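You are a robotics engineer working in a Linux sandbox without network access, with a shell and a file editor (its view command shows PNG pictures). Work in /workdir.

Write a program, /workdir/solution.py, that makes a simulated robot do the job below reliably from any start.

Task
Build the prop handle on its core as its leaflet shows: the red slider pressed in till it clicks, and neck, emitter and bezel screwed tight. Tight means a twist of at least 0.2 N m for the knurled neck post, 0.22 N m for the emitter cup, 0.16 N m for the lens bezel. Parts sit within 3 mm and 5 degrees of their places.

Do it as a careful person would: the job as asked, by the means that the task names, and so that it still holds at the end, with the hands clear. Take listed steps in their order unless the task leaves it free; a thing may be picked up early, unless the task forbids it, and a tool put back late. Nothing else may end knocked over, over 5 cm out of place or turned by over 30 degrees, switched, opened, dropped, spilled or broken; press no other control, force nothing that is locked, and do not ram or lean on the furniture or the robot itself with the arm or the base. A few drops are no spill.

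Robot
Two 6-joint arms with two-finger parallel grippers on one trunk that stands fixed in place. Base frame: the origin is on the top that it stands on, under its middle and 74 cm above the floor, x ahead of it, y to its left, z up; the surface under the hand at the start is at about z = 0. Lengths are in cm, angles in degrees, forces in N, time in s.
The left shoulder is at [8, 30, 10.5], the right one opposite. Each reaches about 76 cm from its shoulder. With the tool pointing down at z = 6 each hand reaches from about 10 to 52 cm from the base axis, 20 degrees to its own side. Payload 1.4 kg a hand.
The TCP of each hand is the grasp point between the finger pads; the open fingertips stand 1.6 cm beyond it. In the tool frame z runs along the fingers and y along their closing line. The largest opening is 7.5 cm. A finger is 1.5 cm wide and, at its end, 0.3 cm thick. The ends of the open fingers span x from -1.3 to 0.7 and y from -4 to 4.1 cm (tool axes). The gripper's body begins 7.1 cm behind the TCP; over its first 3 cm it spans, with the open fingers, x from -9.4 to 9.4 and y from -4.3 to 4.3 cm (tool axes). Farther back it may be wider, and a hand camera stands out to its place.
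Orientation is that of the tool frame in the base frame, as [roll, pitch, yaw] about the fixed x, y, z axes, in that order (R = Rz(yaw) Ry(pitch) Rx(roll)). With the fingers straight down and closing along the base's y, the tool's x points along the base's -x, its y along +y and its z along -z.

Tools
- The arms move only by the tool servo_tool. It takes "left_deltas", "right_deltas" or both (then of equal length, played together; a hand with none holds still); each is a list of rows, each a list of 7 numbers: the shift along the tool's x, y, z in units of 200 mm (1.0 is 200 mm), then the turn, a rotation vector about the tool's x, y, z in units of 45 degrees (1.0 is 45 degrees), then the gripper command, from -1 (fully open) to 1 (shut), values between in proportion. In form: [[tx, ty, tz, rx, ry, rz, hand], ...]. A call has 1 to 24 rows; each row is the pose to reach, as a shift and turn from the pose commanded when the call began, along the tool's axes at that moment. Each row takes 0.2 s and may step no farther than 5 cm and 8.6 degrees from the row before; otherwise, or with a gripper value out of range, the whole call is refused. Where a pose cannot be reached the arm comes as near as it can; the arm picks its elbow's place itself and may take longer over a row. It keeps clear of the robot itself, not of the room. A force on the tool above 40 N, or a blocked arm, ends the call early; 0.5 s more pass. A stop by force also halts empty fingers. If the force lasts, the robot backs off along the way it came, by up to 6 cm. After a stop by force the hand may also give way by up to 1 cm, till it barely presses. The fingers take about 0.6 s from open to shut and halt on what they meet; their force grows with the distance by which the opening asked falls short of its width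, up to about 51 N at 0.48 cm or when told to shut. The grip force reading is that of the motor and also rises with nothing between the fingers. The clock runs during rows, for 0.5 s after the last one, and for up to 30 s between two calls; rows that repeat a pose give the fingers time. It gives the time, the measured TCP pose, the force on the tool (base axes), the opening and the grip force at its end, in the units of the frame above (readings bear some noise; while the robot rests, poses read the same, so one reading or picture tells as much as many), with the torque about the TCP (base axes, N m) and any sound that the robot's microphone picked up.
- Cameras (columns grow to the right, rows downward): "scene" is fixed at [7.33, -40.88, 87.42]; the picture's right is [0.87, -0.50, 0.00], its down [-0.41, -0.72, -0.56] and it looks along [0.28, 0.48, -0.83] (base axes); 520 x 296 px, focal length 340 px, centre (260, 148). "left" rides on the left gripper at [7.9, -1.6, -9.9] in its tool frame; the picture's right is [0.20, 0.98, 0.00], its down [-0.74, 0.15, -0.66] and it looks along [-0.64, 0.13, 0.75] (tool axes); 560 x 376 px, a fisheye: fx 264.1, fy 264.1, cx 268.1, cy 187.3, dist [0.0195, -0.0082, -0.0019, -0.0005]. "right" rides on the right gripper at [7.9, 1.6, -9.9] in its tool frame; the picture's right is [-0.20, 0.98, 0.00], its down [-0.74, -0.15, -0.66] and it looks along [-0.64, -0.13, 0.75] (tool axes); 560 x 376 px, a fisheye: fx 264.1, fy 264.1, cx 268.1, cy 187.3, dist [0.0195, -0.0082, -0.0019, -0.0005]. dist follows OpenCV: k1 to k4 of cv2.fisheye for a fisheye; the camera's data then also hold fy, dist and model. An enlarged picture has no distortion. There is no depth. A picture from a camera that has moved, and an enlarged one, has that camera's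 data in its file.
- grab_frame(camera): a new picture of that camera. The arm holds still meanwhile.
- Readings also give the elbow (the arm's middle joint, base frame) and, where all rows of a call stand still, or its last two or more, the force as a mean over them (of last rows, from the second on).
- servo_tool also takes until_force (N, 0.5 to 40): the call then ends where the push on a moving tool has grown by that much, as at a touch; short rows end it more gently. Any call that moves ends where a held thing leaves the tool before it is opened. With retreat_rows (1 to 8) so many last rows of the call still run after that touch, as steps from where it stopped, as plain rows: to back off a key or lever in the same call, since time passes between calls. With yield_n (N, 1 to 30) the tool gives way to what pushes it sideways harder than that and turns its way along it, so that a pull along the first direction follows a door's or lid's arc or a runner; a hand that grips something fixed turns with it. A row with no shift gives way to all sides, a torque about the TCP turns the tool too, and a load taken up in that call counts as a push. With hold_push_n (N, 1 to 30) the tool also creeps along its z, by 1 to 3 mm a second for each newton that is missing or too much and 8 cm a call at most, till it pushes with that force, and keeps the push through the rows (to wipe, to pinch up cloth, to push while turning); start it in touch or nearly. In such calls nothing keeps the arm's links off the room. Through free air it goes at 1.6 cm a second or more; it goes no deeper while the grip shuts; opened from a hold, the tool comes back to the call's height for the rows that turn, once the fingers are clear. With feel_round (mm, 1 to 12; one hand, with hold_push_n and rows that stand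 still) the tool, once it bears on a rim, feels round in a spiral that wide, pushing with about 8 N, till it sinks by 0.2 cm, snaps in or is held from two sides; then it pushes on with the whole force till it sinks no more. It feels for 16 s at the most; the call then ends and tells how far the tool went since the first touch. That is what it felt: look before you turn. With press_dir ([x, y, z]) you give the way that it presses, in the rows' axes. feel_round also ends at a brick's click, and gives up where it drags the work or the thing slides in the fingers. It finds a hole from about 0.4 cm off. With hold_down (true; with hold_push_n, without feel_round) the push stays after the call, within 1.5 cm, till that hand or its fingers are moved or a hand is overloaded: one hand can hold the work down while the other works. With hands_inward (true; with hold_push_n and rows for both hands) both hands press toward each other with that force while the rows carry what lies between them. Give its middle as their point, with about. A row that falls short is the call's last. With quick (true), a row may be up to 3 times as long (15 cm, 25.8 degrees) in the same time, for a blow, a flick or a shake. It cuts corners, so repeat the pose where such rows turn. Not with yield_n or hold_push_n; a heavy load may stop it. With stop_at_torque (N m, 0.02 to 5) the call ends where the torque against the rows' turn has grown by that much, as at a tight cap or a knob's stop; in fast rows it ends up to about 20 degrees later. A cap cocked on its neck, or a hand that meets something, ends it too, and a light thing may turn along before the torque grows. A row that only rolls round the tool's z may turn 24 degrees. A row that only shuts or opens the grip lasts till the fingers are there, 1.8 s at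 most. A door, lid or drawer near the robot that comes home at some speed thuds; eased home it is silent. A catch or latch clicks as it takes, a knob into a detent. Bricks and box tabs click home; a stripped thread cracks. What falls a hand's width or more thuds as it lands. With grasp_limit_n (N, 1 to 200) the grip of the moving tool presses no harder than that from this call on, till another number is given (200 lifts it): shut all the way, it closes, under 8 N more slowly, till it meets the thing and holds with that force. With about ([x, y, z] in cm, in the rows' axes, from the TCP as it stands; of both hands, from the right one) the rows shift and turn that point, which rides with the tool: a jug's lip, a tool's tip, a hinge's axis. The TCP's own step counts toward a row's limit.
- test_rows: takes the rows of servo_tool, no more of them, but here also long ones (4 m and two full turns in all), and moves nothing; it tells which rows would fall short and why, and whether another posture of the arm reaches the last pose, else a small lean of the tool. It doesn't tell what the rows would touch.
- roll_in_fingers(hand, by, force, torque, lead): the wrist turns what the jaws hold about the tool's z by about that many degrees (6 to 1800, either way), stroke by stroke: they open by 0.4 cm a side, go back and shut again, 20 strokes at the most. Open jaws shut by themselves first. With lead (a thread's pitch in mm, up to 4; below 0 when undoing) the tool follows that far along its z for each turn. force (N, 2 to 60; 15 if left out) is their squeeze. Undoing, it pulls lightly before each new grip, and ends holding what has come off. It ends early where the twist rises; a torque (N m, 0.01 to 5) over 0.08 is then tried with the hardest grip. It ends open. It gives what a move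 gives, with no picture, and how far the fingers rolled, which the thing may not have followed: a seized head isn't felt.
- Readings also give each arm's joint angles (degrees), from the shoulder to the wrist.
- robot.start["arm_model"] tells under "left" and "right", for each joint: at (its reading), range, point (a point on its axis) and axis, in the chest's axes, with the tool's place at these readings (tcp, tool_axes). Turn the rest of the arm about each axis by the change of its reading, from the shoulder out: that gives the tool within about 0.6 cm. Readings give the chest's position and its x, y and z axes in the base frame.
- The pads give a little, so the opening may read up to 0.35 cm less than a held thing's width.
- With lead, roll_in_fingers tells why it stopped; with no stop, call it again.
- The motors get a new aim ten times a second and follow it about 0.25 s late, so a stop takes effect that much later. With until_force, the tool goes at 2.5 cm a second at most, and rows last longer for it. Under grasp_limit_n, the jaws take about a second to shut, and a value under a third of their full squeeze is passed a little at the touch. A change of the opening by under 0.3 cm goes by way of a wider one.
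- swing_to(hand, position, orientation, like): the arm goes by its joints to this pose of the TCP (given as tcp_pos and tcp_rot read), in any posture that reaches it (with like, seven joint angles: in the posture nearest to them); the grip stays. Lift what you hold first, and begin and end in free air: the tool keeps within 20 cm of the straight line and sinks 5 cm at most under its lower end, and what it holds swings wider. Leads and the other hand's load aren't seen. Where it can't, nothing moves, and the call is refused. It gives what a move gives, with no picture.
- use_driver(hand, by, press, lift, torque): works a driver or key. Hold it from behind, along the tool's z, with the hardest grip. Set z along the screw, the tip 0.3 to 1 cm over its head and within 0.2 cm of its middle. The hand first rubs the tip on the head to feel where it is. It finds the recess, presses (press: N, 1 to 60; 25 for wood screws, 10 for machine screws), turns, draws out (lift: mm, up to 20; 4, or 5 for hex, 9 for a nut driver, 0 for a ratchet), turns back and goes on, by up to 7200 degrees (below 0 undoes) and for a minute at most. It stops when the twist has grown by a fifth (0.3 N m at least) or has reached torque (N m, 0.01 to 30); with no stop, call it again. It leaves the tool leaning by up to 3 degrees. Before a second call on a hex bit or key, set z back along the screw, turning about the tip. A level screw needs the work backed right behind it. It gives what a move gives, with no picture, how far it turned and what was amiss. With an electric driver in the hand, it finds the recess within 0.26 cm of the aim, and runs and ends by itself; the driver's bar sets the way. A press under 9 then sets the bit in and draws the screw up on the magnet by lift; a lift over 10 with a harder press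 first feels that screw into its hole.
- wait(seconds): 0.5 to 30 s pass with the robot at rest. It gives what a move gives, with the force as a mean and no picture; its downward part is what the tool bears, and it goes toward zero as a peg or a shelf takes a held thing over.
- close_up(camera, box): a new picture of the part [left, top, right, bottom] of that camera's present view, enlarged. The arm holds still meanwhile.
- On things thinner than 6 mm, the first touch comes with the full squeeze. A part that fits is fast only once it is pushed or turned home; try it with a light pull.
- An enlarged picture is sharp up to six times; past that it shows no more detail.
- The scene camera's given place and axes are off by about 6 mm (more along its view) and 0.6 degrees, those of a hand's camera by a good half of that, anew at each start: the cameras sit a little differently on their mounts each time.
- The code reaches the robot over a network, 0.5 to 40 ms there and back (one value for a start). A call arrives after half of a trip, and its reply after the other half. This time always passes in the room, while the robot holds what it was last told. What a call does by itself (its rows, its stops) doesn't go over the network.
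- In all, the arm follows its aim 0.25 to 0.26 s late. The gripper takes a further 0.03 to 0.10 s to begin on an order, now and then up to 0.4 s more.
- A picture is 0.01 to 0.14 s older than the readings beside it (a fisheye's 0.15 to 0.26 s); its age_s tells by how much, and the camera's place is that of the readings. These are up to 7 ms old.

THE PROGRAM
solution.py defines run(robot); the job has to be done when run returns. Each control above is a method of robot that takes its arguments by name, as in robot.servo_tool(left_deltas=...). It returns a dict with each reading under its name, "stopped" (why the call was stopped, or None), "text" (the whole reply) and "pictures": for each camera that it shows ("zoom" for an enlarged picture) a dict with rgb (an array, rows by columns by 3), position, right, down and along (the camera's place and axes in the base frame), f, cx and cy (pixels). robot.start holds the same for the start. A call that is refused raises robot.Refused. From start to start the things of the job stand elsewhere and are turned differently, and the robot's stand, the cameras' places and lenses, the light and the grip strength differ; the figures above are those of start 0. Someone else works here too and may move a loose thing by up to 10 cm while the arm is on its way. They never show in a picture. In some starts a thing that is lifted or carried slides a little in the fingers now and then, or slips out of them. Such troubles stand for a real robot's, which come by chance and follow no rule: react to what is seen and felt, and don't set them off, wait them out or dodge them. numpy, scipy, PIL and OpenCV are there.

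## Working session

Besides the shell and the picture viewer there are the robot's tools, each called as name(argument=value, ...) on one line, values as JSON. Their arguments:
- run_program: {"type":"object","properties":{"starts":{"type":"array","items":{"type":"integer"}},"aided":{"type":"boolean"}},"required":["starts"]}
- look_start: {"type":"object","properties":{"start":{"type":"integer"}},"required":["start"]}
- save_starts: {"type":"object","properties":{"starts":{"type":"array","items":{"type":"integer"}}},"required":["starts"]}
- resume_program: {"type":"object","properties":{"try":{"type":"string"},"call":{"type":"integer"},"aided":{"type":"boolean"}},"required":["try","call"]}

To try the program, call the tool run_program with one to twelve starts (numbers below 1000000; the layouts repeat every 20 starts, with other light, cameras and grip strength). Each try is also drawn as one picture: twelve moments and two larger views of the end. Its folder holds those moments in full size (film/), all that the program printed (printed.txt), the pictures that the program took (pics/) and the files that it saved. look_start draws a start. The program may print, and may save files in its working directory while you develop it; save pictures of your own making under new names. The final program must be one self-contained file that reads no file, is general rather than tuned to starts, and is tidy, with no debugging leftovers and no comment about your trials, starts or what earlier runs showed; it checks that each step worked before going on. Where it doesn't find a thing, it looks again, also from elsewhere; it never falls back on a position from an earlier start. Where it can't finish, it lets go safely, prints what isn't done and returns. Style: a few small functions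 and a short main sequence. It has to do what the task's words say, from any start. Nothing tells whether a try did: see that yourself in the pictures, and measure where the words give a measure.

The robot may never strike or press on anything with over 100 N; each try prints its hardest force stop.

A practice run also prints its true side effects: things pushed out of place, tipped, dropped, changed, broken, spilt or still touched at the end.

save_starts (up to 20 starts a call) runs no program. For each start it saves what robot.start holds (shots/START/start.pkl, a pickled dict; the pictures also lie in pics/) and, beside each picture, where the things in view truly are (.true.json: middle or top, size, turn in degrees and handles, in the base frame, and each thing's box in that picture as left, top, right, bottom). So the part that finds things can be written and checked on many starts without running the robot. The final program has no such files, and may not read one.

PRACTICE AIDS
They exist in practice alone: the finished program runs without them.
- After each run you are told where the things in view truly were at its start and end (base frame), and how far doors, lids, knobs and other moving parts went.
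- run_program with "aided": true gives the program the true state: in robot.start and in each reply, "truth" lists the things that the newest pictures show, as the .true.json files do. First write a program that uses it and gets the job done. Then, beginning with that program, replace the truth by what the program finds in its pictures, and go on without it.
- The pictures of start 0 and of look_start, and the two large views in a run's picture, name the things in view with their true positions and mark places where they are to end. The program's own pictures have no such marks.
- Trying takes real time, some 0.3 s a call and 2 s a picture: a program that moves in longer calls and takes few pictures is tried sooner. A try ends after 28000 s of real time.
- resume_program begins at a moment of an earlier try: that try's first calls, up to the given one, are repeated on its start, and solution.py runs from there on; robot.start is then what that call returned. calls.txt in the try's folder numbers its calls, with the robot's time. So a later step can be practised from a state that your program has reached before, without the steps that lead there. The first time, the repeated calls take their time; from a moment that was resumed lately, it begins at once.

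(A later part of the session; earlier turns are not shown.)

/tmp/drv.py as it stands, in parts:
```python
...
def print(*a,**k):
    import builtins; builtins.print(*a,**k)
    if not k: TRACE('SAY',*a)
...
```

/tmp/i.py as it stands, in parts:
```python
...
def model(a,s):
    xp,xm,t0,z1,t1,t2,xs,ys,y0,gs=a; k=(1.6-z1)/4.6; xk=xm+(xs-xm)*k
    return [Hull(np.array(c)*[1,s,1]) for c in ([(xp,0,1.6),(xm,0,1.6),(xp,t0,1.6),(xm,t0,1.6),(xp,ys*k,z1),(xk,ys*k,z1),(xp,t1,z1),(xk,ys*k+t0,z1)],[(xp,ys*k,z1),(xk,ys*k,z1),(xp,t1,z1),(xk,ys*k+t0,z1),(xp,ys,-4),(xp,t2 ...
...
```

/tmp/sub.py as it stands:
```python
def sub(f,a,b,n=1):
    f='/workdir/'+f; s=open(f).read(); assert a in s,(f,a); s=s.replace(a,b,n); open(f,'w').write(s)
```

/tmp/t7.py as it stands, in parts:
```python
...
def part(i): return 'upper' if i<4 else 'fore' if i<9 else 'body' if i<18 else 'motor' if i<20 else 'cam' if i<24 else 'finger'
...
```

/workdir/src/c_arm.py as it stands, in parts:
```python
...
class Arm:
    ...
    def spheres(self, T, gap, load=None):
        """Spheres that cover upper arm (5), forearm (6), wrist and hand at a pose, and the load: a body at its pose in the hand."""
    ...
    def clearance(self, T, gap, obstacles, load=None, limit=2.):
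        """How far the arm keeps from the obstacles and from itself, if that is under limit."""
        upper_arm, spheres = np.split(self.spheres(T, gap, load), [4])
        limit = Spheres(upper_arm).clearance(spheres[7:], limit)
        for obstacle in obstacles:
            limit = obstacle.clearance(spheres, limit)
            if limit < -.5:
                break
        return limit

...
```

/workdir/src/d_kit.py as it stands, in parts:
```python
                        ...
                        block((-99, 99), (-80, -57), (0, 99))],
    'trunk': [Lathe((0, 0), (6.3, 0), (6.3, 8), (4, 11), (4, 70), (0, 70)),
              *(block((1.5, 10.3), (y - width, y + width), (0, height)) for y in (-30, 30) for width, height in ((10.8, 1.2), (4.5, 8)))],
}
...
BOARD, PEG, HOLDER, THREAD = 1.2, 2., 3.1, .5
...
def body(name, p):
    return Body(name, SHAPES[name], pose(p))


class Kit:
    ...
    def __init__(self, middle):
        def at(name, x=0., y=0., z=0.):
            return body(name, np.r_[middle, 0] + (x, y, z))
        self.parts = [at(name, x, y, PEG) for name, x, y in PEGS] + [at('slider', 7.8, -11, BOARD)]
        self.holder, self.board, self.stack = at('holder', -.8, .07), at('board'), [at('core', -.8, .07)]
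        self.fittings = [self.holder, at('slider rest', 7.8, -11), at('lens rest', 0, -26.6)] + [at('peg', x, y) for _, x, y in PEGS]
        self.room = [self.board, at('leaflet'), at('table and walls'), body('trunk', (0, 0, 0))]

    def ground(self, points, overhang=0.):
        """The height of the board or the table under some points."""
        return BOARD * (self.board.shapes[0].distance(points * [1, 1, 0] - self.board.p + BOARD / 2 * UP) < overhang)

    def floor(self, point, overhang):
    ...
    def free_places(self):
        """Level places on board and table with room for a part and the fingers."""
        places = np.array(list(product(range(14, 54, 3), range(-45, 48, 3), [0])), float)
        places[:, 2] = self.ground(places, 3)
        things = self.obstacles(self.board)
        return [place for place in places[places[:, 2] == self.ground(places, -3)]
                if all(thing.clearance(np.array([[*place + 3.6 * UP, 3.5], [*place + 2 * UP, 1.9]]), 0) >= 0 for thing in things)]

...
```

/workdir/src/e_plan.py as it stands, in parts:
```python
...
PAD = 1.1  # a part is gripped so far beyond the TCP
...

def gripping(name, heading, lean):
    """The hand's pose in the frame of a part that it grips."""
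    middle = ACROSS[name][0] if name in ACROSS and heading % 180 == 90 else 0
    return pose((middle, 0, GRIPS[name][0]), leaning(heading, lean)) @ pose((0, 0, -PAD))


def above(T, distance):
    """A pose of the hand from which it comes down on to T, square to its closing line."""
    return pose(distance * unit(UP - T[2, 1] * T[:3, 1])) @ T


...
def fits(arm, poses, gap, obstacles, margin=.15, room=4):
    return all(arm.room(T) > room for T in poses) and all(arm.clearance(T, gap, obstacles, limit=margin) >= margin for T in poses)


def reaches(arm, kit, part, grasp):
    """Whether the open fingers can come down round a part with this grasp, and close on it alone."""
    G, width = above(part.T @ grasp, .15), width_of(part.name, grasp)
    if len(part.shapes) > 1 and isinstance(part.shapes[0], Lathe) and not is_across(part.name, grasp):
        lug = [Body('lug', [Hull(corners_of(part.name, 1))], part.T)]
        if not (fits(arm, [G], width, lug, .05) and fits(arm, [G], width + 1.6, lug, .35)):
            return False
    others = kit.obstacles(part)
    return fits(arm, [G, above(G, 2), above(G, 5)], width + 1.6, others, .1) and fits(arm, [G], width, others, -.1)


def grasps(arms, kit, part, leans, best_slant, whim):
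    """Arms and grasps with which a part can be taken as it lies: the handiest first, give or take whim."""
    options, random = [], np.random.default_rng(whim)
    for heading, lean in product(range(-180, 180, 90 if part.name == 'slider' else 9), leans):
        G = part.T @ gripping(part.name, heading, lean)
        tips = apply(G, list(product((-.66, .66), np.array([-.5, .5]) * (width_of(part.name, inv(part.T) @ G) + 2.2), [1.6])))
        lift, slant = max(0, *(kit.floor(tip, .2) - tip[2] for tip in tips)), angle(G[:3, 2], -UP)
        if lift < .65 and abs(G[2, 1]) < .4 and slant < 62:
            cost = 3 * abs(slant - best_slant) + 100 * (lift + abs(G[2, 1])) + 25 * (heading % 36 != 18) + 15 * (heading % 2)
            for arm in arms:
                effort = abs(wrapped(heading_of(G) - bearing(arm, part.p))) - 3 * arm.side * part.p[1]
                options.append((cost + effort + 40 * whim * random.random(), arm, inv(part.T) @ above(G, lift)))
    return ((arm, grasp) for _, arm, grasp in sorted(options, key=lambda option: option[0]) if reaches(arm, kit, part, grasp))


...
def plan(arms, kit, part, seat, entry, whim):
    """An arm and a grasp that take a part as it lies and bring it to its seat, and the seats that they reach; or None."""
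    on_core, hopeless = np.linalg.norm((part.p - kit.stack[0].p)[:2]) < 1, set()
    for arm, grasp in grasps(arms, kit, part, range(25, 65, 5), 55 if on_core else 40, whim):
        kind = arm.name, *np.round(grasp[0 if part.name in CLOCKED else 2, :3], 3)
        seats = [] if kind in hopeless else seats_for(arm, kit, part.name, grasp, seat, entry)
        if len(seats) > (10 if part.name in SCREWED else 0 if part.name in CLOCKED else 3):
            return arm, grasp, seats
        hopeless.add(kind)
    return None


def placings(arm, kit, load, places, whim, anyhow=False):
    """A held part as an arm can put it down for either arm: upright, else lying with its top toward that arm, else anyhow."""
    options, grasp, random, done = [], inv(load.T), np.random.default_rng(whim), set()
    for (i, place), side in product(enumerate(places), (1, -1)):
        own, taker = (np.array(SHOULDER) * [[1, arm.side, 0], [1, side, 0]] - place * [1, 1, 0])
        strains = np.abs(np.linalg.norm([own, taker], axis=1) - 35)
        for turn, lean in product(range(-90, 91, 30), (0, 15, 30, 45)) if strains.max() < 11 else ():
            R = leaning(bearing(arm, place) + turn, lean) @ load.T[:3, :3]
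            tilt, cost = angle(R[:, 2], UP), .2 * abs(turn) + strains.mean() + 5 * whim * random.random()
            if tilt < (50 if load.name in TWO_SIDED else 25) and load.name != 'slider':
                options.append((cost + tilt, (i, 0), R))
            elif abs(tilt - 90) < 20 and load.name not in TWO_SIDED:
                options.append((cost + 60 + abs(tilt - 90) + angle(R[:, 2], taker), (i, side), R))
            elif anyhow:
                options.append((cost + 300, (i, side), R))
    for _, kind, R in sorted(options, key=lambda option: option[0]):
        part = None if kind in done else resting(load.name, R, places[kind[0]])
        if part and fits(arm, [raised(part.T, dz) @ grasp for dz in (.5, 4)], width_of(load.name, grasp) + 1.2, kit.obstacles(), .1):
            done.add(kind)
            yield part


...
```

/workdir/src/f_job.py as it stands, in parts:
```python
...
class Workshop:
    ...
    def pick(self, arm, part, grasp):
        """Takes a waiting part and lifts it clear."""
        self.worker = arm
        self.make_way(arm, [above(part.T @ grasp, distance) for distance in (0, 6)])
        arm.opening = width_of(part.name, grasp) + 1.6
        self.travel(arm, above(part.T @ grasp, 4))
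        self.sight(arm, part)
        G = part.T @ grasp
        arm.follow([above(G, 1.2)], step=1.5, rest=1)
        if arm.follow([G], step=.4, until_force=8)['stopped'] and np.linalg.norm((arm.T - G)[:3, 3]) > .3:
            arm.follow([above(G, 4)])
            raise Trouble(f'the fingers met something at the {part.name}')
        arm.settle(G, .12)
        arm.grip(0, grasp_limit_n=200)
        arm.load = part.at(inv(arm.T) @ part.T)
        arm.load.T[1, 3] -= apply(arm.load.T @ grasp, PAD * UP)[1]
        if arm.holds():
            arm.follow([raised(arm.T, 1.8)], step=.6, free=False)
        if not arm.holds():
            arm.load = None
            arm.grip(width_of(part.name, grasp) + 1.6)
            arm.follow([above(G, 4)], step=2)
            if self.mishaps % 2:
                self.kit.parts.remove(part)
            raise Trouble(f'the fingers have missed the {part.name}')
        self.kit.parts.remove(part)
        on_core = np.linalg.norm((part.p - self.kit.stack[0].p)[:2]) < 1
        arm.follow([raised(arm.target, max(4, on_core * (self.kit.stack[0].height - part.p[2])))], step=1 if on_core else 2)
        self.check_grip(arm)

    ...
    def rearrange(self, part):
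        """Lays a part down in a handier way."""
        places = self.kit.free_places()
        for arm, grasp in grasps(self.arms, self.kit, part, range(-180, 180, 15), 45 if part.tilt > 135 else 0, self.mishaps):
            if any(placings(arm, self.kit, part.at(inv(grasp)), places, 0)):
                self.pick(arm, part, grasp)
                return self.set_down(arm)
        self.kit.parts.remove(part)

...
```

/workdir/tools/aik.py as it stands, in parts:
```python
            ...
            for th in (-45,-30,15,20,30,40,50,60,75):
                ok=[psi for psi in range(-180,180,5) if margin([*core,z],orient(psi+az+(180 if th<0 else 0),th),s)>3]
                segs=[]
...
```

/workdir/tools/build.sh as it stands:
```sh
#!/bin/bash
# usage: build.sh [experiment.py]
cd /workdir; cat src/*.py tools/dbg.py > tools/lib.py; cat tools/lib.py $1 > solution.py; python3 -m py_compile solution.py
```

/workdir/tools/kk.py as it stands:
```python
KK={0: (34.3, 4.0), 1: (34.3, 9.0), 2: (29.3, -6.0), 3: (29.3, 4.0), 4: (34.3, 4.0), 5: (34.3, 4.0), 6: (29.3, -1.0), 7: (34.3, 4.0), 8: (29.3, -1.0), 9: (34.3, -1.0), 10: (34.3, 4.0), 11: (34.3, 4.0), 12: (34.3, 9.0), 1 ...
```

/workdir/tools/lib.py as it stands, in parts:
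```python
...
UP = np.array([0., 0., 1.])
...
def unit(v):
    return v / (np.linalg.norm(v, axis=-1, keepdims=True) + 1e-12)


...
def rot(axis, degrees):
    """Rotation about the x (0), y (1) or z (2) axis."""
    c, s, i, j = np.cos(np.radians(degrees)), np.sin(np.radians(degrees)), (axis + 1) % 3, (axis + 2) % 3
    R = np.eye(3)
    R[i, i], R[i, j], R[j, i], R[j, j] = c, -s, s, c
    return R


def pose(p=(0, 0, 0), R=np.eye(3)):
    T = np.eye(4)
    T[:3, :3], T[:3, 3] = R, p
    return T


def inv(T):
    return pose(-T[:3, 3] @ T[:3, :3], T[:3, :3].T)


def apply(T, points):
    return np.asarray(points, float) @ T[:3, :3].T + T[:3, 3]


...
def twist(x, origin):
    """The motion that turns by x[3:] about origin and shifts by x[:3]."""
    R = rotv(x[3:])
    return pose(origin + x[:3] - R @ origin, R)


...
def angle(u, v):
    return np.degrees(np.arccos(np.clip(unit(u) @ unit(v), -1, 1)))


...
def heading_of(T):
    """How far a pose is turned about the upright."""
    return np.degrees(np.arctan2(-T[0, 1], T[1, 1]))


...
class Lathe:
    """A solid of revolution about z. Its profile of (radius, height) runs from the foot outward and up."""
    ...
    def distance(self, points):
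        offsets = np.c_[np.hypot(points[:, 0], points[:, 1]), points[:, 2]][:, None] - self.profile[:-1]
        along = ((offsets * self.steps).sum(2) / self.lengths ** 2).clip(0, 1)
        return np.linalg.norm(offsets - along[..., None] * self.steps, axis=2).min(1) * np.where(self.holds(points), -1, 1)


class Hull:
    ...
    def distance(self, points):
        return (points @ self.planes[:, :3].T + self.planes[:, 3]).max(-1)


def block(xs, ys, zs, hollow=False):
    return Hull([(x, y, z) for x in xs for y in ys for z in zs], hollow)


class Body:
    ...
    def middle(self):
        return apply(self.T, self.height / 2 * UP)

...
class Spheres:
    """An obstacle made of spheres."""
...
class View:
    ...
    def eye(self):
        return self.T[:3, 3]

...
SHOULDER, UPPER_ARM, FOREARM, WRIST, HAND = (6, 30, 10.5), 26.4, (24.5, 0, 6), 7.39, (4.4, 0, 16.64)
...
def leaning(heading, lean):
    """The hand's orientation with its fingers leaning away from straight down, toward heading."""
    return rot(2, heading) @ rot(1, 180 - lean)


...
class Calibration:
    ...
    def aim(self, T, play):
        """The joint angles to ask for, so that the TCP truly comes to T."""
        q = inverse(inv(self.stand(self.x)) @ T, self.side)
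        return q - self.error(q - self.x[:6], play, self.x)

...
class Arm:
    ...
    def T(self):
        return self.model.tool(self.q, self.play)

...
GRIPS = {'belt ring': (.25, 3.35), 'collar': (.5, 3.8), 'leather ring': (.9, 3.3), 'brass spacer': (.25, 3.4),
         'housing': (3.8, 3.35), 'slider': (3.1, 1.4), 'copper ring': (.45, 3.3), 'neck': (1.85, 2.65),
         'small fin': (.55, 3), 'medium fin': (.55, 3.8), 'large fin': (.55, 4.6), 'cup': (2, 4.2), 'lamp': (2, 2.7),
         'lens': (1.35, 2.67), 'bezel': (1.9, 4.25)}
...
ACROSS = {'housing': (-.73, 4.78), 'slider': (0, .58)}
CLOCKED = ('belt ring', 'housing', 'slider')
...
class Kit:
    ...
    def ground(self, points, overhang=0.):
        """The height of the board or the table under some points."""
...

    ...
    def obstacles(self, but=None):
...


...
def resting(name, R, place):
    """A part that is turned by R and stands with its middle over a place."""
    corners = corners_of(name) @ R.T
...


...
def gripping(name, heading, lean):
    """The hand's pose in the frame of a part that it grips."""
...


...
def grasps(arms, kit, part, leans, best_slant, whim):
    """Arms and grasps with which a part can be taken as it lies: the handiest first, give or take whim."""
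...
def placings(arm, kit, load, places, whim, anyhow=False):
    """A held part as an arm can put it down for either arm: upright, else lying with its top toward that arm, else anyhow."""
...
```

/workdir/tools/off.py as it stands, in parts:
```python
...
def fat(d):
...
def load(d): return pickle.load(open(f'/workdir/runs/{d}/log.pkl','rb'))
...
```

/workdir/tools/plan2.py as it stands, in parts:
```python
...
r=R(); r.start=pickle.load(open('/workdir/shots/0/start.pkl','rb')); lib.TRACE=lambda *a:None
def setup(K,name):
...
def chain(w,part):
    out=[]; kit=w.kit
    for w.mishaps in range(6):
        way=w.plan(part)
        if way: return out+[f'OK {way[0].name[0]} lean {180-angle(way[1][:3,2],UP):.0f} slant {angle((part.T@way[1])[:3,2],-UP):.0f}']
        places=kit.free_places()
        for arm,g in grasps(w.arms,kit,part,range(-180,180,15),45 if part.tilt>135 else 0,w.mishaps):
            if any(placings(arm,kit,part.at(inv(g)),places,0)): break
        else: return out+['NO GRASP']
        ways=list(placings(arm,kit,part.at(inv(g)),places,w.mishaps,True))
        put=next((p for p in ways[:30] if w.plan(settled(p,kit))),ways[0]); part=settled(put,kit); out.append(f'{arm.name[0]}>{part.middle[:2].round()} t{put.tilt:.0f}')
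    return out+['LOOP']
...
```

```bash
cd /workdir; python3 - <<'EOF'
import pickle,numpy as np
np.set_printoptions(suppress=True)
o=pickle.load(open('runs/035_start6/out.pkl','rb'))
last=None
for h,l,s,z,x,t,q,c in o:
    if (h,l,s,z)!=last: print(); print(h,l,s,z,end=': '); last=(h,l,s,z)
    print(f"x{x}:{'ok' if 'every row' in t else 'NO'}({c:.1f},q4 {q[3]:.0f})",end=' ')
print()
for t in list({t[:260] for *_,t,q,c in o if 'every' not in t})[:5]: print(t)
EOF
```

```text
0 -15 0 2.6: x19:ok(-1.7,q4 65) x17:NO(-3.2,q4 65) x16:NO(-3.8,q4 66) x15:NO(-4.2,q4 66) x14:NO(-4.6,q4 67) x13:NO(-4.7,q4 68) x12:NO(-4.8,q4 68) 
0 -15 0 6: x19:ok(0.0,q4 74) x17:ok(-1.4,q4 74) x16:NO(-2.1,q4 75) x15:NO(-2.8,q4 75) x14:NO(-3.4,q4 76) x13:NO(-3.9,q4 77) x12:NO(-4.4,q4 78) 
0 -25 0 2.6: x19:ok(0.5,q4 70) x17:ok(-1.1,q4 69) x16:NO(-1.8,q4 69) x15:NO(-2.5,q4 69) x14:NO(-3.1,q4 69) x13:NO(-3.7,q4 69) x12:NO(-4.3,q4 70) 
0 -25 0 6: x19:ok(1.2,q4 78) x17:ok(-0.2,q4 78) x16:ok(-0.9,q4 78) x15:NO(-1.6,q4 78) x14:NO(-2.3,q4 78) x13:NO(-2.9,q4 79) x12:NO(-3.4,q4 79) 
0 -35 0 2.6: x19:ok(1.8,q4 75) x17:ok(0.3,q4 74) x16:ok(-0.5,q4 73) x15:ok(-1.3,q4 73) x14:NO(-2.0,q4 72) x13:NO(-2.8,q4 72) x12:NO(-3.5,q4 72) 
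0 -35 0 6: x19:NO(1.5,q4 83) x17:ok(0.7,q4 82) x16:ok(0.3,q4 81) x15:ok(-0.4,q4 81) x14:ok(-1.1,q4 81) x13:NO(-1.8,q4 81) x12:NO(-2.5,q4 81) 
0 -42 0 2.6: x19:NO(2.5,q4 79) x17:ok(1.1,q4 77) x16:ok(0.3,q4 76) x15:ok(-0.5,q4 75) x14:ok(-1.3,q4 75) x13:NO(-2.0,q4 74) x12:NO(-2.8,q4 73) 
0 -42 0 6: x19:NO(1.6,q4 86) x17:NO(0.7,q4 85) x16:NO(0.2,q4 84) x15:NO(-0.2,q4 83) x14:NO(-0.6,q4 83) x13:NO(-1.1,q4 82) x12:NO(-1.8,q4 82) 
-20 -35 10 2.6: x19:ok(3.1,q4 76) x17:ok(1.6,q4 75) x16:ok(0.9,q4 74) x15:ok(0.2,q4 73) x14:ok(-0.5,q4 73) x13:ok(-1.3,q4 72) x12:ok(-1.9,q4 72) 
-20 -35 10 6: x19:NO(2.8,q4 84) x17:NO(1.8,q4 83) x16:ok(1.0,q4 82) x15:ok(0.2,q4 82) x14:ok(-0.5,q4 81) x13:ok(-1.2,q4 81) x12:ok(-1.9,q4 81) 
-40 -35 0 2.6: x19:ok(3.6,q4 73) x17:ok(2.0,q4 72) x16:ok(1.2,q4 72) x15:ok(0.4,q4 72) x14:ok(-0.4,q4 71) x13:ok(-1.1,q4 71) x12:NO(-1.8,q4 71) 
-40 -35 0 6: x19:ok(2.4,q4 81) x17:ok(0.7,q4 81) x16:ok(-0.1,q4 80) x15:ok(-0.9,q4 80) x14:ok(-1.6,q4 80) x13:ok(-2.3,q4 80) x12:NO(-2.9,q4 80) 
20 -35 0 2.6: x19:ok(1.4,q4 74) x17:ok(-0.1,q4 73) x16:ok(-0.9,q4 73) x15:ok(-1.7,q4 72) x14:NO(-2.4,q4 72) x13:NO(-3.2,q4 71) x12:NO(-3.9,q4 71) 
20 -35 0 6: x19:NO(1.4,q4 82) x17:ok(0.5,q4 81) x16:ok(-0.1,q4 81) x15:ok(-0.8,q4 81) x14:ok(-1.5,q4 80) x13:NO(-2.2,q4 80) x12:NO(-2.9,q4 80) 
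right hand would fall short: row 2 (row 2: the arm would meet the robot's body; short by 4.8 cm and 0.0 degrees; no clear posture reaches the last pose from here; it does with the tool turned by [-29.0, 0.0, 8.0] degrees about the base axes)
right hand would fall short: row 1, 2 (row 1: joint 4 at its end (1 is at the shoulder); short by 9.4 cm and 21.0 degrees; no clear posture reaches the last pose from here; it does with the tool turned by [-11.0, 0.0, 10.0] degrees about the base axes)
right hand would fall short: row 2 (row 2: the arm would meet the robot's body; short by 2.8 cm and 0.0 degrees; no clear posture reaches the last pose from here; it does with the tool turned by [-29.0, 0.0, 8.0] degrees about the base axes)
right hand would fall short: row 2 (row 2: the arm would meet the robot's body; short by 0.5 cm and 0.0 degrees; no clear posture reaches the last pose from here; it does with the tool turned by [-8.0, 11.0, 7.0] degrees about the base axes)
right hand would fall short: row 2 (row 2: the arm would meet the robot's body; short by 0.5 cm and 0.0 degrees; no clear posture reaches the last pose from here)
```

```bash
cd /workdir; export OMP_NUM_THREADS=1 OPENBLAS_NUM_THREADS=1; cat > /tmp/ed.py <<'EOF'
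import sys; sys.path.insert(0,'/tmp')
from sub import sub
sub('src/c_arm.py',"limit = Spheres(upper_arm).clearance(spheres[7:], limit)","limit = Spheres(upper_arm - [0, 0, 0, 1.3]).clearance(spheres[7:], limit)")
sub('src/e_plan.py',"return fits(arm, [G, above(G, 2), above(G, 5)], width + 1.6, others, .1) and fits(arm, [G], width, others, -.1)",
 "return fits(arm, [G, above(G, 2), above(G, 4)], width + 1.6, others, .1, 2.5) and fits(arm, [G], width, others, -.1, 2.5)")
sub('src/e_plan.py',"for turn, lean in product(range(-90, 91, 30), (0, 15, 30, 45)) if","for turn, lean in product(range(-90, 91, 30), range(-45, 46, 15)) if")
sub('src/f_job.py',"range(-180, 180, 15), 45 if","range(-180, 180, 5), 45 if")
sub('tools/plan2.py',"range(-180,180,15)","range(-180,180,5)")
EOF
python3 /tmp/ed.py; tools/build.sh exp/e10.py; cat > /tmp/pg.py <<'EOF'
import sys; sys.path.insert(0,'/workdir/tools'); A=sys.argv[1:]; sys.argv=sys.argv[:1]
from plan2 import *
w=setup((28.8,-1.04),'bezel')
if A[0]=='0':
  for x,y,tilt in product((13.7,14.3,14.9),(-31.5,-26),(19,23,27)):
    t=time.time(); p=resting('bezel',rot(1,-tilt),np.array([x,y,0.]))
    print(x,y,tilt,chain(w,p),round(time.time()-t),flush=True)
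else:
  for x in (17,14,12.6):
        for y in range(-24,-46,-4):
            c=np.array([x,y,0.]); c[2]=w.kit.ground(c)
            if not all(o.clearance(np.array([[*c+2.3*UP,2.1]]),0)>=0 for o in w.kit.obstacles(w.kit.board)): continue
            t=time.time(); print(x,y,chain(w,resting('bezel',np.eye(3),c)),round(time.time()-t),flush=True)
EOF
timeout 550 python3 /tmp/pg.py 0 > /tmp/o0 & timeout 550 python3 /tmp/pg.py 1 > /tmp/o1; wait; cat /tmp/o0 /tmp/o1
```

```text
13.7 -31.5 19 ['l>[38. 45.] t10', 'OK l lean 45 slant 45'] 2
13.7 -31.5 23 ['l>[38. 45.] t5', 'OK l lean 45 slant 45'] 2
13.7 -31.5 27 ['l>[38. 45.] t5', 'OK l lean 45 slant 45'] 2
13.7 -26 19 ['OK l lean 50 slant 41'] 0
13.7 -26 23 ['OK l lean 50 slant 40'] 0
13.7 -26 27 ['OK l lean 50 slant 39'] 0
14.3 -31.5 19 ['NO GRASP'] 2
14.3 -31.5 23 ['l>[38. 45.] t10', 'OK l lean 45 slant 45'] 2
14.3 -31.5 27 ['l>[38. 45.] t5', 'OK l lean 45 slant 45'] 2
14.3 -26 19 ['OK l lean 50 slant 41'] 0
14.3 -26 23 ['OK l lean 50 slant 40'] 0
14.3 -26 27 ['OK l lean 50 slant 39'] 0
14.9 -31.5 19 ['NO GRASP'] 2
14.9 -31.5 23 ['l>[38. 45.] t20', 'OK l lean 45 slant 45'] 2
14.9 -31.5 27 ['l>[38. 45.] t85', 'OK l lean 50 slant 40'] 1
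14.9 -26 19 ['OK l lean 50 slant 41'] 0
14.9 -26 23 ['OK l lean 50 slant 40'] 0
14.9 -26 27 ['OK l lean 50 slant 39'] 0
17 -24 ['OK l lean 45 slant 45'] 0
17 -28 ['OK l lean 45 slant 45'] 0
17 -32 ['OK l lean 45 slant 45'] 0
17 -36 ['NO GRASP'] 3
17 -40 ['OK r lean 40 slant 40'] 0
17 -44 ['OK r lean 40 slant 40'] 0
14 -24 ['OK l lean 45 slant 45'] 0
14 -28 ['NO GRASP'] 2
14 -32 ['NO GRASP'] 2
14 -36 ['NO GRASP'] 2
14 -40 ['NO GRASP'] 3
14 -44 ['OK r lean 40 slant 40'] 0
12.6 -24 ['OK l lean 45 slant 45'] 0
12.6 -28 ['NO GRASP'] 2
12.6 -32 ['NO GRASP'] 2
12.6 -36 ['NO GRASP'] 2
12.6 -40 ['NO GRASP'] 2
12.6 -44 ['OK r lean 40 slant 40'] 1
```

```bash
cd /workdir; export OMP_NUM_THREADS=1 OPENBLAS_NUM_THREADS=1; cat > /tmp/ed.py <<'EOF'
import sys; sys.path.insert(0,'/tmp')
from sub import sub
sub('src/d_kit.py','''(0, 70)),
              *(block((1.5, 10.3), (y - width, y + width), (0, height)) for y in (-30, 30) for width, height in ((10.8, 1.2), (4.5, 8)))],''','''(0, 70))],
    'shoulder': [Lathe((0, 0), (4.3, 0), (4.3, 5), (6.3, 8), (6.3, 20), (0, 20)), block((-4.5, 4.3), (-10.8, 10.8), (0, 1.2))],''')
sub('src/d_kit.py','''        self.room = [self.board, at('leaflet'), at('table and walls'), body('trunk', (0, 0, 0))]
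''','''        self.room = [self.board, at('leaflet'), at('table and walls'), body('trunk', (0, 0, 0))]
        self.room += [body('shoulder', np.array(SHOULDER) * [1, side, 0]) for side in (1, -1)]
''')
EOF
python3 /tmp/ed.py; tools/build.sh exp/e10.py; cat > /tmp/pg2.py <<'EOF'
import sys; sys.path.insert(0,'/workdir/tools'); A=sys.argv[1:]; sys.argv=sys.argv[:1]
from plan2 import *
w=setup((28.8,-1.04),'bezel'); kit=w.kit; places=kit.free_places(); arm=w.arms[1]
for x,y,tilt in ((14.3,-31.5,23),(12.8,-32,0),(17,-36,0)):
    p=resting('bezel',rot(1,-tilt),np.array([x,y,kit.ground(np.array([x,y,0.]))]))
    print(x,y,tilt); res=[]
    for heading,lean in product(range(-180,180,9),range(0,90,5)):
      for lean in (lean,-lean):
        G=p.T@gripping('bezel',heading,lean); way=[above(G,h) for h in (.15,2,4)]
        room=min(arm.room(g) for g in way)
        if room<0: continue
        S=[arm.spheres(g,5.85) for g in way]
        cl={o.name:min(o.clearance(s[4:],3.) for s in S) for o in kit.room}
        cl['shoulder']=min(kit.room[-1].clearance(s[4:],3.) for s in S)
        cl['self']=min(Spheres(s[:4]-[0,0,0,1.3]).clearance(s[11:],3.) for s in S)
        res.append((min(cl.values()),heading,lean,round(heading_of(G)),round(angle(G[:3,2],-UP)),round(room,1),{k:float(round(v,1)) for k,v in cl.items() if v<1},arm.model.aim(G,0).round()))
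    for r_ in sorted(res,key=lambda r:-r[0])[:6]: print('  ',*r_[1:])
EOF
timeout 550 python3 /tmp/pg2.py; python3 -c "
import pickle;s=pickle.load(open('shots/6/start.pkl','rb'));print([j['range'] for j in s['arm_model']['right']['joints']] if 'joints' in s['arm_model']['right'] else s['arm_model']['right'])"
```

```text
14.3 -31.5 23
   -18 -65 -17 43 2.7 {'board': 0.5, 'self': 0.3} [-17.  19. 129.  76.  85.  -5.]
   -9 -65 -8 42 2.9 {'board': 0.7, 'self': 0.2} [-11.  18. 129.  75.  89.  -4.]
   0 -65 0 42 3.1 {'board': 0.8, 'self': 0.1} [ -4.  17. 130.  75.  92.  -3.]
   -27 -65 -25 45 2.6 {'board': 0.1, 'self': 0.3} [-24.  20. 129.  76.  82.  -7.]
   0 -70 0 47 1.6 {'board': 0.0, 'self': 0.5} [ -4.  22. 127.  77.  93.  -2.]
   9 -65 8 42 3.4 {'board': 0.7, 'self': -0.1} [  3.  17. 130.  75.  96.  -1.]
12.8 -32 0
   -27 -45 -27 45 4.5 {'board': -0.2, 'table and walls': 1.0, 'shoulder': 0.7, 'self': 0.1} [-24.  20. 132.  74.  88.   2.]
   -18 -45 -18 45 4.4 {'board': -0.2, 'table and walls': 1.0, 'shoulder': 1.0, 'self': -0.1} [-17.  20. 131.  74.  90.   0.]
   -36 -45 -36 45 4.7 {'board': -0.2, 'table and walls': 1.0, 'shoulder': 0.5, 'self': -0.3} [-30.  19. 132.  74.  86.   4.]
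   -27 -40 -27 40 5.8 {'board': 0.3, 'shoulder': 0.3, 'self': -0.3} [-24.  14. 134.  72.  88.   3.]
   -36 -40 -36 40 6.0 {'board': 0.1, 'shoulder': 0.5, 'self': -0.3} [-30.  14. 134.  72.  86.   5.]
   -9 -45 -9 45 4.4 {'board': -0.2, 'table and walls': 1.0, 'self': -0.3} [-11.  20. 131.  74.  92.  -2.]
17 -36 0
   -72 -10 -72 10 13.8 {} [-44. -13. 137.  64.  85.  27.]
   -63 -10 -63 10 13.7 {} [-41. -11. 136.  64.  86.  21.]
   -72 -15 -72 15 12.1 {} [-46.  -7. 135.  66.  84.  25.]
   -63 -15 -63 15 11.9 {} [-43.  -6. 134.  66.  85.  20.]
   -81 -20 -81 20 10.8 {} [-52.  -4. 134.  67.  80.  28.]
   -72 -20 -72 20 10.4 {} [-48.  -2. 133.  68.  82.  23.]
{'at': [0.22, 24.87, 0.0, 72.83, 82.22, 89.87, 0.4], 'range': [[-148.0, 173.0], [-88.0, 118.0], [0.0, 0.0], [2.0, 175.0], [-88.0, 88.0], [2.0, 178.0], [-118.0, 118.0]], 'point': [[6.0, -30.0, -4.09], [8.0, -29.99, 0.0], [8.0, -29.99, 0.0], [19.1, -29.95, 23.96], [44.18, -29.85, 26.62], [48.15, -29.84, 19.23], [44.2, -29.85, 15.69]], 'axis': [[0.0, 0.0, 1.0], [-0.0038, 1.0, 0.0], [0.0, 0.0, 0.0], [-0.0038, 1.0, 0.0], [-0.0038, 1.0, 0.0], [-1.0, -0.0038, -0.0015], [0.0015, 0.0023, -1.0]], 'slides': [False, False, False, False, False, False, False], 'tcp': [39.82, -29.8, 2.58], 'tool_axes': [[-1.0, 0.0032, -0.0015], [0.0032, 1.0, 0.0024], [0.0015, 0.0023, -1.0]]}
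```

```bash
cd /workdir; export OMP_NUM_THREADS=1 OPENBLAS_NUM_THREADS=1; cat > /tmp/pg2.py <<'EOF'
import sys; sys.path.insert(0,'/workdir/tools'); A=sys.argv[1:]; sys.argv=sys.argv[:1]
from plan2 import *
w=setup((28.8,-1.04),'bezel'); kit=w.kit; places=kit.free_places(); arm=w.arms[1]; print(len(places))
for x,y,tilt in ((14.3,-31.5,23),(12.8,-32,0),(17,-36,0)):
    p=resting('bezel',rot(1,-tilt),np.array([x,y,kit.ground(np.array([x,y,0.]))]))
    gs=list(grasps(w.arms,kit,p,range(-180,180,5),0,0)); print(x,y,tilt,len(gs))
    for a,g in gs[:6]:
        G=p.T@g; pl=list(placings(a,kit,p.at(inv(g)),places,0)); print('  ',a.name,round(heading_of(G)),round(angle(G[:3,2],-UP)),len(pl),[(q.middle.round(),round(q.tilt)) for q in pl[:2]])
    if tilt==0 and x==17:
        G=above(p.T@gripping('bezel',-72,-10),.15)
        for h in (0,2,4):
            T=above(G,h); s=arm.spheres(T,5.85)
            print(h,arm.room(T),arm.clearance(T,5.85,kit.obstacles()),Spheres(s[:4]-[0,0,0,1.3]).clearance(s[4:][7:],3.),[(o.name,round(o.clearance(s[4:],3),1)) for o in kit.obstacles() if o.clearance(s[4:],3)<1])
EOF
timeout 550 python3 /tmp/pg2.py
```

```text
14
14.3 -31.5 23 1
   right 0 42 0 []
12.8 -32 0 0
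17 -36 0 85
   right -54 10 0 []
   right -72 0 0 []
   right -54 15 0 []
   right -18 20 0 []
   right -63 0 0 []
   right -72 5 0 []
0 23.61078754586555 1.444724808010241 1.661007368929507 []
2 18.411930471744256 1.6581638470261746 1.6581638470261746 []
4 13.434200525061186 1.7443100400290001 1.7443100400290001 []
```

```bash
cd /workdir; export OMP_NUM_THREADS=1 OPENBLAS_NUM_THREADS=1; sed -n 60,233p src/a_geom.py
```

```text
def twist(x, origin):
    """The motion that turns by x[3:] about origin and shifts by x[:3]."""
    R = rotv(x[3:])
    return pose(origin + x[:3] - R @ origin, R)


def twist_between(A, B, origin=None):
    """The twist about origin (A's own, if none is given) that carries pose A to pose B."""
    D, origin = B @ inv(A), A[:3, 3] if origin is None else origin
    return np.r_[apply(D, origin) - origin, Rotation.from_matrix(D[:3, :3]).as_rotvec()]


def angle(u, v):
    return np.degrees(np.arccos(np.clip(unit(u) @ unit(v), -1, 1)))


def wrapped(degrees):
    return (degrees + 180) % 360 - 180


def heading_of(T):
    """How far a pose is turned about the upright."""
    return np.degrees(np.arctan2(-T[0, 1], T[1, 1]))


def spread(shift, turn):
    """Covariance of a twist, from standard deviations in cm and degrees."""
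    return np.diag(np.r_[np.ones(3) * shift, np.ones(3) * np.radians(turn)] ** 2 + 1e-10)


# ---------------------------------------------------------------- shapes

class Lathe:
    """A solid of revolution about z. Its profile of (radius, height) runs from the foot outward and up."""
    CELL = .02

    def __init__(self, *profile):
        self.profile = np.array(profile, float)
        self.steps = np.diff(self.profile, axis=0)
        self.lengths, self.normals = np.linalg.norm(self.steps, axis=1), unit(self.steps)[:, ::-1] * [1, -1]
        self.radius, self.top = self.profile.max(0)
        self.foot = self.profile[:, 1].min()
        self.middle, self.extent = (self.foot + self.top) / 2 * UP, np.hypot(self.radius, (self.top - self.foot) / 2)
        cells = np.round((self.profile - [0, self.foot - .1]) / self.CELL).astype(np.int32)
        self.mask = cv2.erode(cv2.fillPoly(np.zeros(cells.max(0)[::-1] + 6, np.uint8), [cells], 1), np.ones((3, 3)))

    def edges(self, eye, step, fine):
        """Points (step apart) and tangents of the rims and flanks, without details smaller than fine."""
        points, tangents = [np.zeros((0, 3))], [np.zeros((0, 3))]
        for i, (r, z) in enumerate(self.profile[1:-1]):
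            a = np.linspace(0, 2 * np.pi, max(8, int(2 * np.pi * r / step)), endpoint=False)
            out = np.c_[np.cos(a), np.sin(a)]
            facing = np.c_[out @ eye[:2] - r, np.full(len(a), eye[2] - z)] @ self.normals[i:i + 2].T > 0
            crease = self.lengths[i + 1] > fine and self.normals[i] @ self.normals[i + 1] < .8
            out = out[facing.any(1) if crease else facing[:, 0] != facing[:, 1]]
            points.append(np.c_[r * out, np.full(len(out), z)])
            tangents.append(np.c_[-out[:, 1], out[:, 0], np.zeros(len(out))])
        for i in np.flatnonzero((self.normals[:, 0] > .1) & (self.lengths > fine)):
            (r, z), (nr, nz), n = self.profile[i], self.normals[i], max(1, int(self.lengths[i] / step))
            cosine = (nr * r + nz * (z - eye[2])) / (nr * np.hypot(*eye[:2]) + 1e-9)
            rz = np.linspace(*self.profile[i:i + 2], 2 * n + 1)[1::2]
            for sign in (-1, 1) if abs(cosine) < 1 else ():
                a = np.arctan2(eye[1], eye[0]) + sign * np.arccos(cosine)
                points.append(np.c_[rz[:, 0] * np.cos(a), rz[:, 0] * np.sin(a), rz[:, 1]])
                tangents.append(np.tile([-nz * np.cos(a), -nz * np.sin(a), nr], (n, 1)))
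        return np.concatenate(points), np.concatenate(tangents)

    def hides(self, points, eye):
        d = unit(eye - points)
        a, b = (d[:, :2] ** 2).sum(1) + 1e-9, (points[:, :2] * d[:, :2]).sum(1)
        root = np.sqrt(np.maximum(b * b - a * ((points[:, :2] ** 2).sum(1) - self.radius ** 2), 0))
        ends = np.sort(([self.foot, self.top] - points[:, 2:]) / (d[:, 2:] + 1e-9), axis=1)
        near = np.maximum(np.maximum((-b - root) / a, ends[:, 0]), .05)
        far = np.minimum(np.minimum((-b + root) / a, ends[:, 1]), np.linalg.norm(eye - points, axis=1))
        hidden = far > near
        q = points[hidden, None] + d[hidden, None] * np.linspace(near[hidden], far[hidden], 24).T[..., None]
        hidden[hidden] = self.holds(q).any(1)
        return hidden

    def holds(self, points):
        cells = np.stack([points[..., 2] - self.foot + .1, np.hypot(points[..., 0], points[..., 1])], -1) / self.CELL
        cells = np.clip(np.round(cells).astype(int), 0, np.array(self.mask.shape) - 1)
        return self.mask[cells[..., 0], cells[..., 1]] > 0

    def distance(self, points):
        offsets = np.c_[np.hypot(points[:, 0], points[:, 1]), points[:, 2]][:, None] - self.profile[:-1]
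        along = ((offsets * self.steps).sum(2) / self.lengths ** 2).clip(0, 1)
        return np.linalg.norm(offsets - along[..., None] * self.steps, axis=2).min(1) * np.where(self.holds(points), -1, 1)


class Hull:
    """The convex solid round some corners. A hollow one only shows its edges and hides nothing."""

    def __init__(self, corners, hollow=False):
        self.corners, self.hollow = np.array(corners, float), hollow
        hull = ConvexHull(self.corners)
        self.planes, self.top = hull.equations, self.corners[:, 2].max()
        self.middle = self.corners.mean(0)
        self.extent = np.linalg.norm(self.corners - self.middle, axis=1).max()
        self.creases = [(f, g, np.delete(hull.simplices[f], k)) for f, others in enumerate(hull.neighbors)
                        for k, g in enumerate(others) if f < g and self.planes[f, :3] @ self.planes[g, :3] < .9999]

    def edges(self, eye, step, fine):
        points, tangents = [np.zeros((0, 3))], [np.zeros((0, 3))]
        facing = self.planes[:, :3] @ eye + self.planes[:, 3] > 0
        for f, g, ends in self.creases:
            if facing[f] != facing[g] or facing[f] and self.planes[f, :3] @ self.planes[g, :3] < .6:
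                a, b = self.corners[ends]
                n = max(1, int(np.linalg.norm(b - a) / step))
                points.append(np.linspace(a, b, 2 * n + 1)[1::2])
                tangents.append(np.tile(unit(b - a), (n, 1)))
        return np.concatenate(points), np.concatenate(tangents)

    def hides(self, points, eye):
        depth = -(points @ self.planes[:, :3].T + self.planes[:, 3]) - .01
        rate = (eye - points) @ self.planes[:, :3].T + 1e-12
        near = np.where(rate < 0, depth / rate, 0).max(1).clip(0)
        return (np.where(rate > 0, depth / rate, 1).min(1).clip(None, 1) > near) & (not self.hollow)

    def distance(self, points):
        return (points @ self.planes[:, :3].T + self.planes[:, 3]).max(-1)


def block(xs, ys, zs, hollow=False):
    return Hull([(x, y, z) for x in xs for y in ys for z in zs], hollow)


class Body:
    """Some shapes at a pose."""
    loose = False  # true of a part that has no peg or rest to hold it

    def __init__(self, name, shapes, T):
        self.name, self.shapes, self.T, self.height = name, shapes, T, max(shape.top for shape in shapes)

    @property
    def p(self):
        return self.T[:3, 3]

    @property
    def middle(self):
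        return apply(self.T, self.height / 2 * UP)

    @property
    def tilt(self):
        return angle(self.T[:3, 2], UP)

    def at(self, T):
        return Body(self.name, self.shapes, T)

    def clearance(self, spheres, limit):
        """The least distance from spheres (rows of x, y, z, radius), if it is under limit."""
        local = (spheres[:, :3] - self.p) @ self.T[:3, :3]
        for shape in self.shapes:
            near = np.linalg.norm(local - shape.middle, axis=1) - spheres[:, 3] < shape.extent + limit
            if near.any():
                limit = min(limit, (shape.distance(local[near]) - spheres[near, 3]).min())
        return limit


class Spheres:
    """An obstacle made of spheres."""

    def __init__(self, spheres):
        self.spheres, self.T, self.shapes = spheres, np.eye(4), [self]

    def hides(self, points, eye):
        offsets = self.spheres[:, :3] - eye
        along = np.clip(unit(points - eye) @ offsets.T, 0, np.linalg.norm(points - eye, axis=1)[:, None])
        return ((offsets ** 2).sum(1) - along ** 2 < self.spheres[:, 3] ** 2).any(1)

    def clearance(self, spheres, limit):
        return min(limit, (cdist(spheres[:, :3], self.spheres[:, :3]) - spheres[:, 3:] - self.spheres[:, 3]).min())
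```

```bash
cd /workdir; export OMP_NUM_THREADS=1 OPENBLAS_NUM_THREADS=1; cat > /tmp/ed.py <<'EOF'
import sys; sys.path.insert(0,'/tmp')
from sub import sub
sub('src/d_kit.py','''        return BOARD * (self.board.shapes[0].distance(points * [1, 1, 0] - self.board.p + BOARD / 2 * UP) < overhang)
''','''        corners = self.board.p + self.board.shapes[0].corners
        return BOARD * ((points > corners.min(0) - overhang) & (points < corners.max(0) + overhang))[..., :2].all(-1)
''')
EOF
python3 /tmp/ed.py; tools/build.sh exp/e10.py; time timeout 550 python3 /tmp/pg2.py
```

```text
180
14.3 -31.5 23 1
   right 0 42 113 [(array([ 41., -30.,   3.]), 20), (array([ 41., -33.,   3.]), 20)]
12.8 -32 0 0
17 -36 0 85
   right -54 10 70 [(array([ 41., -30.,   3.]), 10), (array([ 41., -33.,   3.]), 10)]
   right -72 0 70 [(array([ 41., -30.,   3.]), 0), (array([ 41., -33.,   3.]), 0)]
   right -54 15 70 [(array([ 35., -33.,   3.]), 0), (array([ 32., -18.,   3.]), 0)]
   right -18 20 70 [(array([ 32., -18.,   3.]), 5), (array([ 32., -39.,   3.]), 5)]
   right -63 0 70 [(array([ 41., -30.,   3.]), 0), (array([ 41., -33.,   3.]), 0)]
   right -72 5 70 [(array([ 41., -30.,   3.]), 5), (array([ 41., -33.,   3.]), 5)]
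0 23.61078754586555 1.444724808010241 1.661007368929507 []
2 18.411930471744256 1.6581638470261746 1.6581638470261746 []
4 13.434200525061186 1.7443100400290001 1.7443100400290001 []
real	0m12.666s
user	0m12.554s
sys	0m0.049s
```

```bash
cd /workdir; export OMP_NUM_THREADS=1 OPENBLAS_NUM_THREADS=1; cat > /tmp/ed.py <<'EOF'
import sys; sys.path.insert(0,'/tmp')
from sub import sub
sub('src/e_plan.py','''def gripping(name, heading, lean):
    """The hand's pose in the frame of a part that it grips."""
    middle = ACROSS[name][0] if name in ACROSS and heading % 180 == 90 else 0
    return pose((middle, 0, GRIPS[name][0]), leaning(heading, lean)) @ pose((0, 0, -PAD))
''','''def gripping(name, heading, lean, skew):
    """The hand's pose in the frame of a part that it grips."""
    middle = ACROSS[name][0] if name in ACROSS and heading % 180 == 90 else 0
    return pose((middle, 0, GRIPS[name][0]), leaning(heading, lean) @ rot(0, skew)) @ pose((0, 0, -PAD))


def squared(load, grasp):
    """A part in the hand as the closing fingers leave it: midway between them, and with its axis along their faces."""
    pad, axis = apply(load.T @ grasp, PAD * UP), load.T[:3, 2]
    return load.at(twist(np.r_[0, -pad[1], 0, np.cross(axis, unit(axis * [1, 0, 1]))], pad) @ load.T)
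''')
sub('src/e_plan.py','''def grasps(arms, kit, part, leans, best_slant, whim):''','''def grasps(arms, kit, part, leans, skews, best_slant, whim):''')
sub('src/e_plan.py','''    for heading, lean in product(range(-180, 180, 90 if part.name == 'slider' else 9), leans):
        G = part.T @ gripping(part.name, heading, lean)
''','''    for heading, lean, skew in product(range(-180, 180, 90 if part.name == 'slider' else 9), leans, skews):
        G = part.T @ gripping(part.name, heading, lean, skew)
''')
sub('src/e_plan.py','''100 * (lift + abs(G[2, 1])) + 25''','''100 * (lift + abs(G[2, 1])) + 5 * abs(skew) + 25''')
sub('src/e_plan.py','''range(25, 65, 5), 55 if''','''range(25, 65, 5), [0], 55 if''')
sub('src/f_job.py','''        places = self.kit.free_places()
        for arm, grasp in grasps(self.arms, self.kit, part, range(-180, 180, 5), 45 if''','''        places, skews = self.kit.free_places(), [0] if part.name in CLOCKED else [0, -12, 12]
        for arm, grasp in grasps(self.arms, self.kit, part, range(-180, 180, 5), skews, 45 if''')
sub('src/f_job.py','''        arm.load = part.at(inv(arm.T) @ part.T)
        arm.load.T[1, 3] -= apply(arm.load.T @ grasp, PAD * UP)[1]
''','''        arm.load = squared(part.at(inv(arm.T) @ part.T), grasp)
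''')
sub('tools/plan2.py',"range(-180,180,5),","range(-180,180,5),[0] if part.name in CLOCKED else [0,-12,12],")
sub('tools/plan2.py',"ways=list(placings(arm,kit,part.at(inv(g)),","out.append(f'[h{heading_of(part.T@g):.0f} s{angle((part.T@g)[:3,2],-UP):.0f} k{np.degrees(np.arcsin(g[2,1])):.0f}]'); ways=list(placings(arm,kit,squared(part.at(inv(g)),g),")
EOF
python3 /tmp/ed.py; tools/build.sh exp/e10.py; timeout 550 python3 /tmp/pg.py 0 > /tmp/o0 & timeout 550 python3 /tmp/pg.py 1 > /tmp/o1; wait; cat /tmp/o0 /tmp/o1
```

```text
13.7 -31.5 19 ['[h-18 s42 k-6]', 'r>[ 41. -30.] t16', 'OK r lean 40 slant 40'] 5
13.7 -31.5 23 ['[h-17 s43 k-5]', 'r>[ 41. -30.] t20', 'OK r lean 40 slant 40'] 5
13.7 -31.5 27 ['NO GRASP'] 4
13.7 -26 19 ['OK l lean 60 slant 46'] 0
13.7 -26 23 ['OK l lean 60 slant 49'] 0
13.7 -26 27 ['[h16 s30 k0]', 'r>[ 41. -30.] t10', 'OK r lean 40 slant 40'] 4
14.3 -31.5 19 ['[h-17 s42 k-0]', 'r>[ 41. -30.] t15', 'OK r lean 40 slant 40'] 4
14.3 -31.5 23 ['[h-0 s42 k0]', 'r>[ 41. -30.] t20', 'OK r lean 40 slant 40'] 4
14.3 -31.5 27 ['[h-17 s40 k-5]', 'r>[ 41. -30.] t20', 'OK r lean 40 slant 40'] 4
14.3 -26 19 ['OK l lean 55 slant 46'] 0
14.3 -26 23 ['OK l lean 60 slant 43'] 0
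14.3 -26 27 ['OK l lean 60 slant 47'] 0
14.9 -31.5 19 ['[h-17 s37 k-0]', 'r>[ 41. -30.] t10', 'OK r lean 40 slant 40'] 4
14.9 -31.5 23 ['[h-17 s39 k-0]', 'r>[ 41. -30.] t15', 'OK r lean 40 slant 40'] 4
14.9 -31.5 27 ['[h-16 s40 k-0]', 'r>[ 41. -30.] t20', 'OK r lean 40 slant 40'] 4
14.9 -26 19 ['OK l lean 55 slant 46'] 0
14.9 -26 23 ['OK l lean 55 slant 44'] 0
14.9 -26 27 ['OK l lean 60 slant 47'] 0
17 -24 ['OK l lean 45 slant 45'] 0
17 -28 ['OK l lean 45 slant 45'] 0
17 -32 ['[h-54 s10 k0]', 'r>[ 41. -30.] t10', 'OK r lean 40 slant 40'] 4
17 -36 ['[h-54 s10 k0]', 'r>[ 41. -30.] t10', 'OK r lean 40 slant 40'] 4
17 -40 ['OK r lean 40 slant 40'] 0
17 -44 ['OK r lean 40 slant 40'] 0
14 -24 ['OK l lean 50 slant 50'] 0
14 -28 ['[h-0 s35 k0]', 'r>[ 41. -30.] t5', 'OK r lean 40 slant 40'] 4
14 -32 ['[h-18 s40 k0]', 'r>[ 41. -30.] t5', 'OK r lean 40 slant 40'] 5
14 -36 ['[h-54 s25 k0]', 'r>[ 32. -39.] t10', 'OK r lean 40 slant 40'] 4
14 -40 ['[h-90 s0 k0]', 'r>[ 41. -30.] t0', 'OK r lean 40 slant 40'] 4
14 -44 ['OK r lean 40 slant 40'] 0
12.6 -24 ['OK l lean 55 slant 55'] 0
12.6 -28 ['NO GRASP'] 6
12.6 -32 ['NO GRASP'] 6
12.6 -36 ['[h-54 s35 k0]', 'r>[ 41. -30.] t5', 'OK r lean 40 slant 40'] 4
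12.6 -40 ['[h-90 s10 k0]', 'r>[ 41. -30.] t10', 'OK r lean 40 slant 40'] 4
12.6 -44 ['OK r lean 40 slant 40'] 0
```

```bash
cd /workdir; export OMP_NUM_THREADS=1 OPENBLAS_NUM_THREADS=1; cat > /tmp/ed.py <<'EOF'
import sys; sys.path.insert(0,'/tmp')
from sub import sub
sub('src/e_plan.py','leaning(heading, lean) @ rot(0, skew))','rot(2, heading) @ rot(0, skew) @ leaning(0, lean))')
EOF
python3 /tmp/ed.py; tools/build.sh exp/e10.py; sed -i 's/product((13.7,14.3,14.9),(-31.5,-26),(19,23,27))/product((13.1,13.7,14.3),(-31.5,-29),(19,23,27))/; s/for x in (17,14,12.6)/for x in (12.6,)/' /tmp/pg.py; timeout 550 python3 /tmp/pg.py 0 > /tmp/o0 & timeout 550 python3 /tmp/pg.py 1 > /tmp/o1; wait; cat /tmp/o0 /tmp/o1
```

```text
13.1 -31.5 19 ['NO GRASP'] 5
13.1 -31.5 23 ['NO GRASP'] 4
13.1 -31.5 27 ['NO GRASP'] 4
13.1 -29 19 ['NO GRASP'] 5
13.1 -29 23 ['NO GRASP'] 5
13.1 -29 27 ['[h-161 s53 k12]', 'l>[20.  0.] t90', 'OK l lean 60 slant 31'] 5
13.7 -31.5 19 ['[h-12 s37 k-12]', 'r>[ 41. -30.] t10', 'OK r lean 40 slant 40'] 5
13.7 -31.5 23 ['[h-13 s38 k-12]', 'r>[ 41. -30.] t15', 'OK r lean 40 slant 40'] 5
13.7 -31.5 27 ['[h-6 s39 k-12]', 'r>[ 41. -30.] t20', 'OK r lean 40 slant 40'] 4
13.7 -29 19 ['[h13 s39 k-12]', 'r>[ 41. -30.] t10', 'OK r lean 40 slant 40'] 5
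13.7 -29 23 ['[h17 s43 k0]', 'r>[ 41. -30.] t20', 'OK r lean 40 slant 40'] 4
13.7 -29 27 ['[h33 s45 k-0]', 'l>[41. 30.] t20', 'OK l lean 45 slant 45'] 6
14.3 -31.5 19 ['[h-17 s42 k-0]', 'r>[ 41. -30.] t15', 'OK r lean 40 slant 40'] 4
14.3 -31.5 23 ['[h-0 s42 k0]', 'r>[ 41. -30.] t20', 'OK r lean 40 slant 40'] 4
14.3 -31.5 27 ['[h-21 s34 k-12]', 'r>[ 41. -30.] t15', 'OK r lean 40 slant 40'] 4
14.3 -29 19 ['[h17 s42 k0]', 'r>[ 41. -30.] t15', 'OK r lean 40 slant 40'] 4
14.3 -29 23 ['[h-0 s42 k0]', 'r>[ 41. -30.] t20', 'OK r lean 40 slant 40'] 4
14.3 -29 27 ['[h16 s40 k0]', 'r>[ 41. -30.] t20', 'OK r lean 40 slant 40'] 4
12.6 -24 ['OK l lean 55 slant 55'] 0
12.6 -28 ['NO GRASP'] 6
12.6 -32 ['NO GRASP'] 5
12.6 -36 ['[h-54 s35 k0]', 'r>[ 41. -30.] t5', 'OK r lean 40 slant 40'] 5
12.6 -40 ['[h-90 s10 k0]', 'r>[ 41. -30.] t10', 'OK r lean 40 slant 40'] 4
12.6 -44 ['OK r lean 40 slant 40'] 0
```

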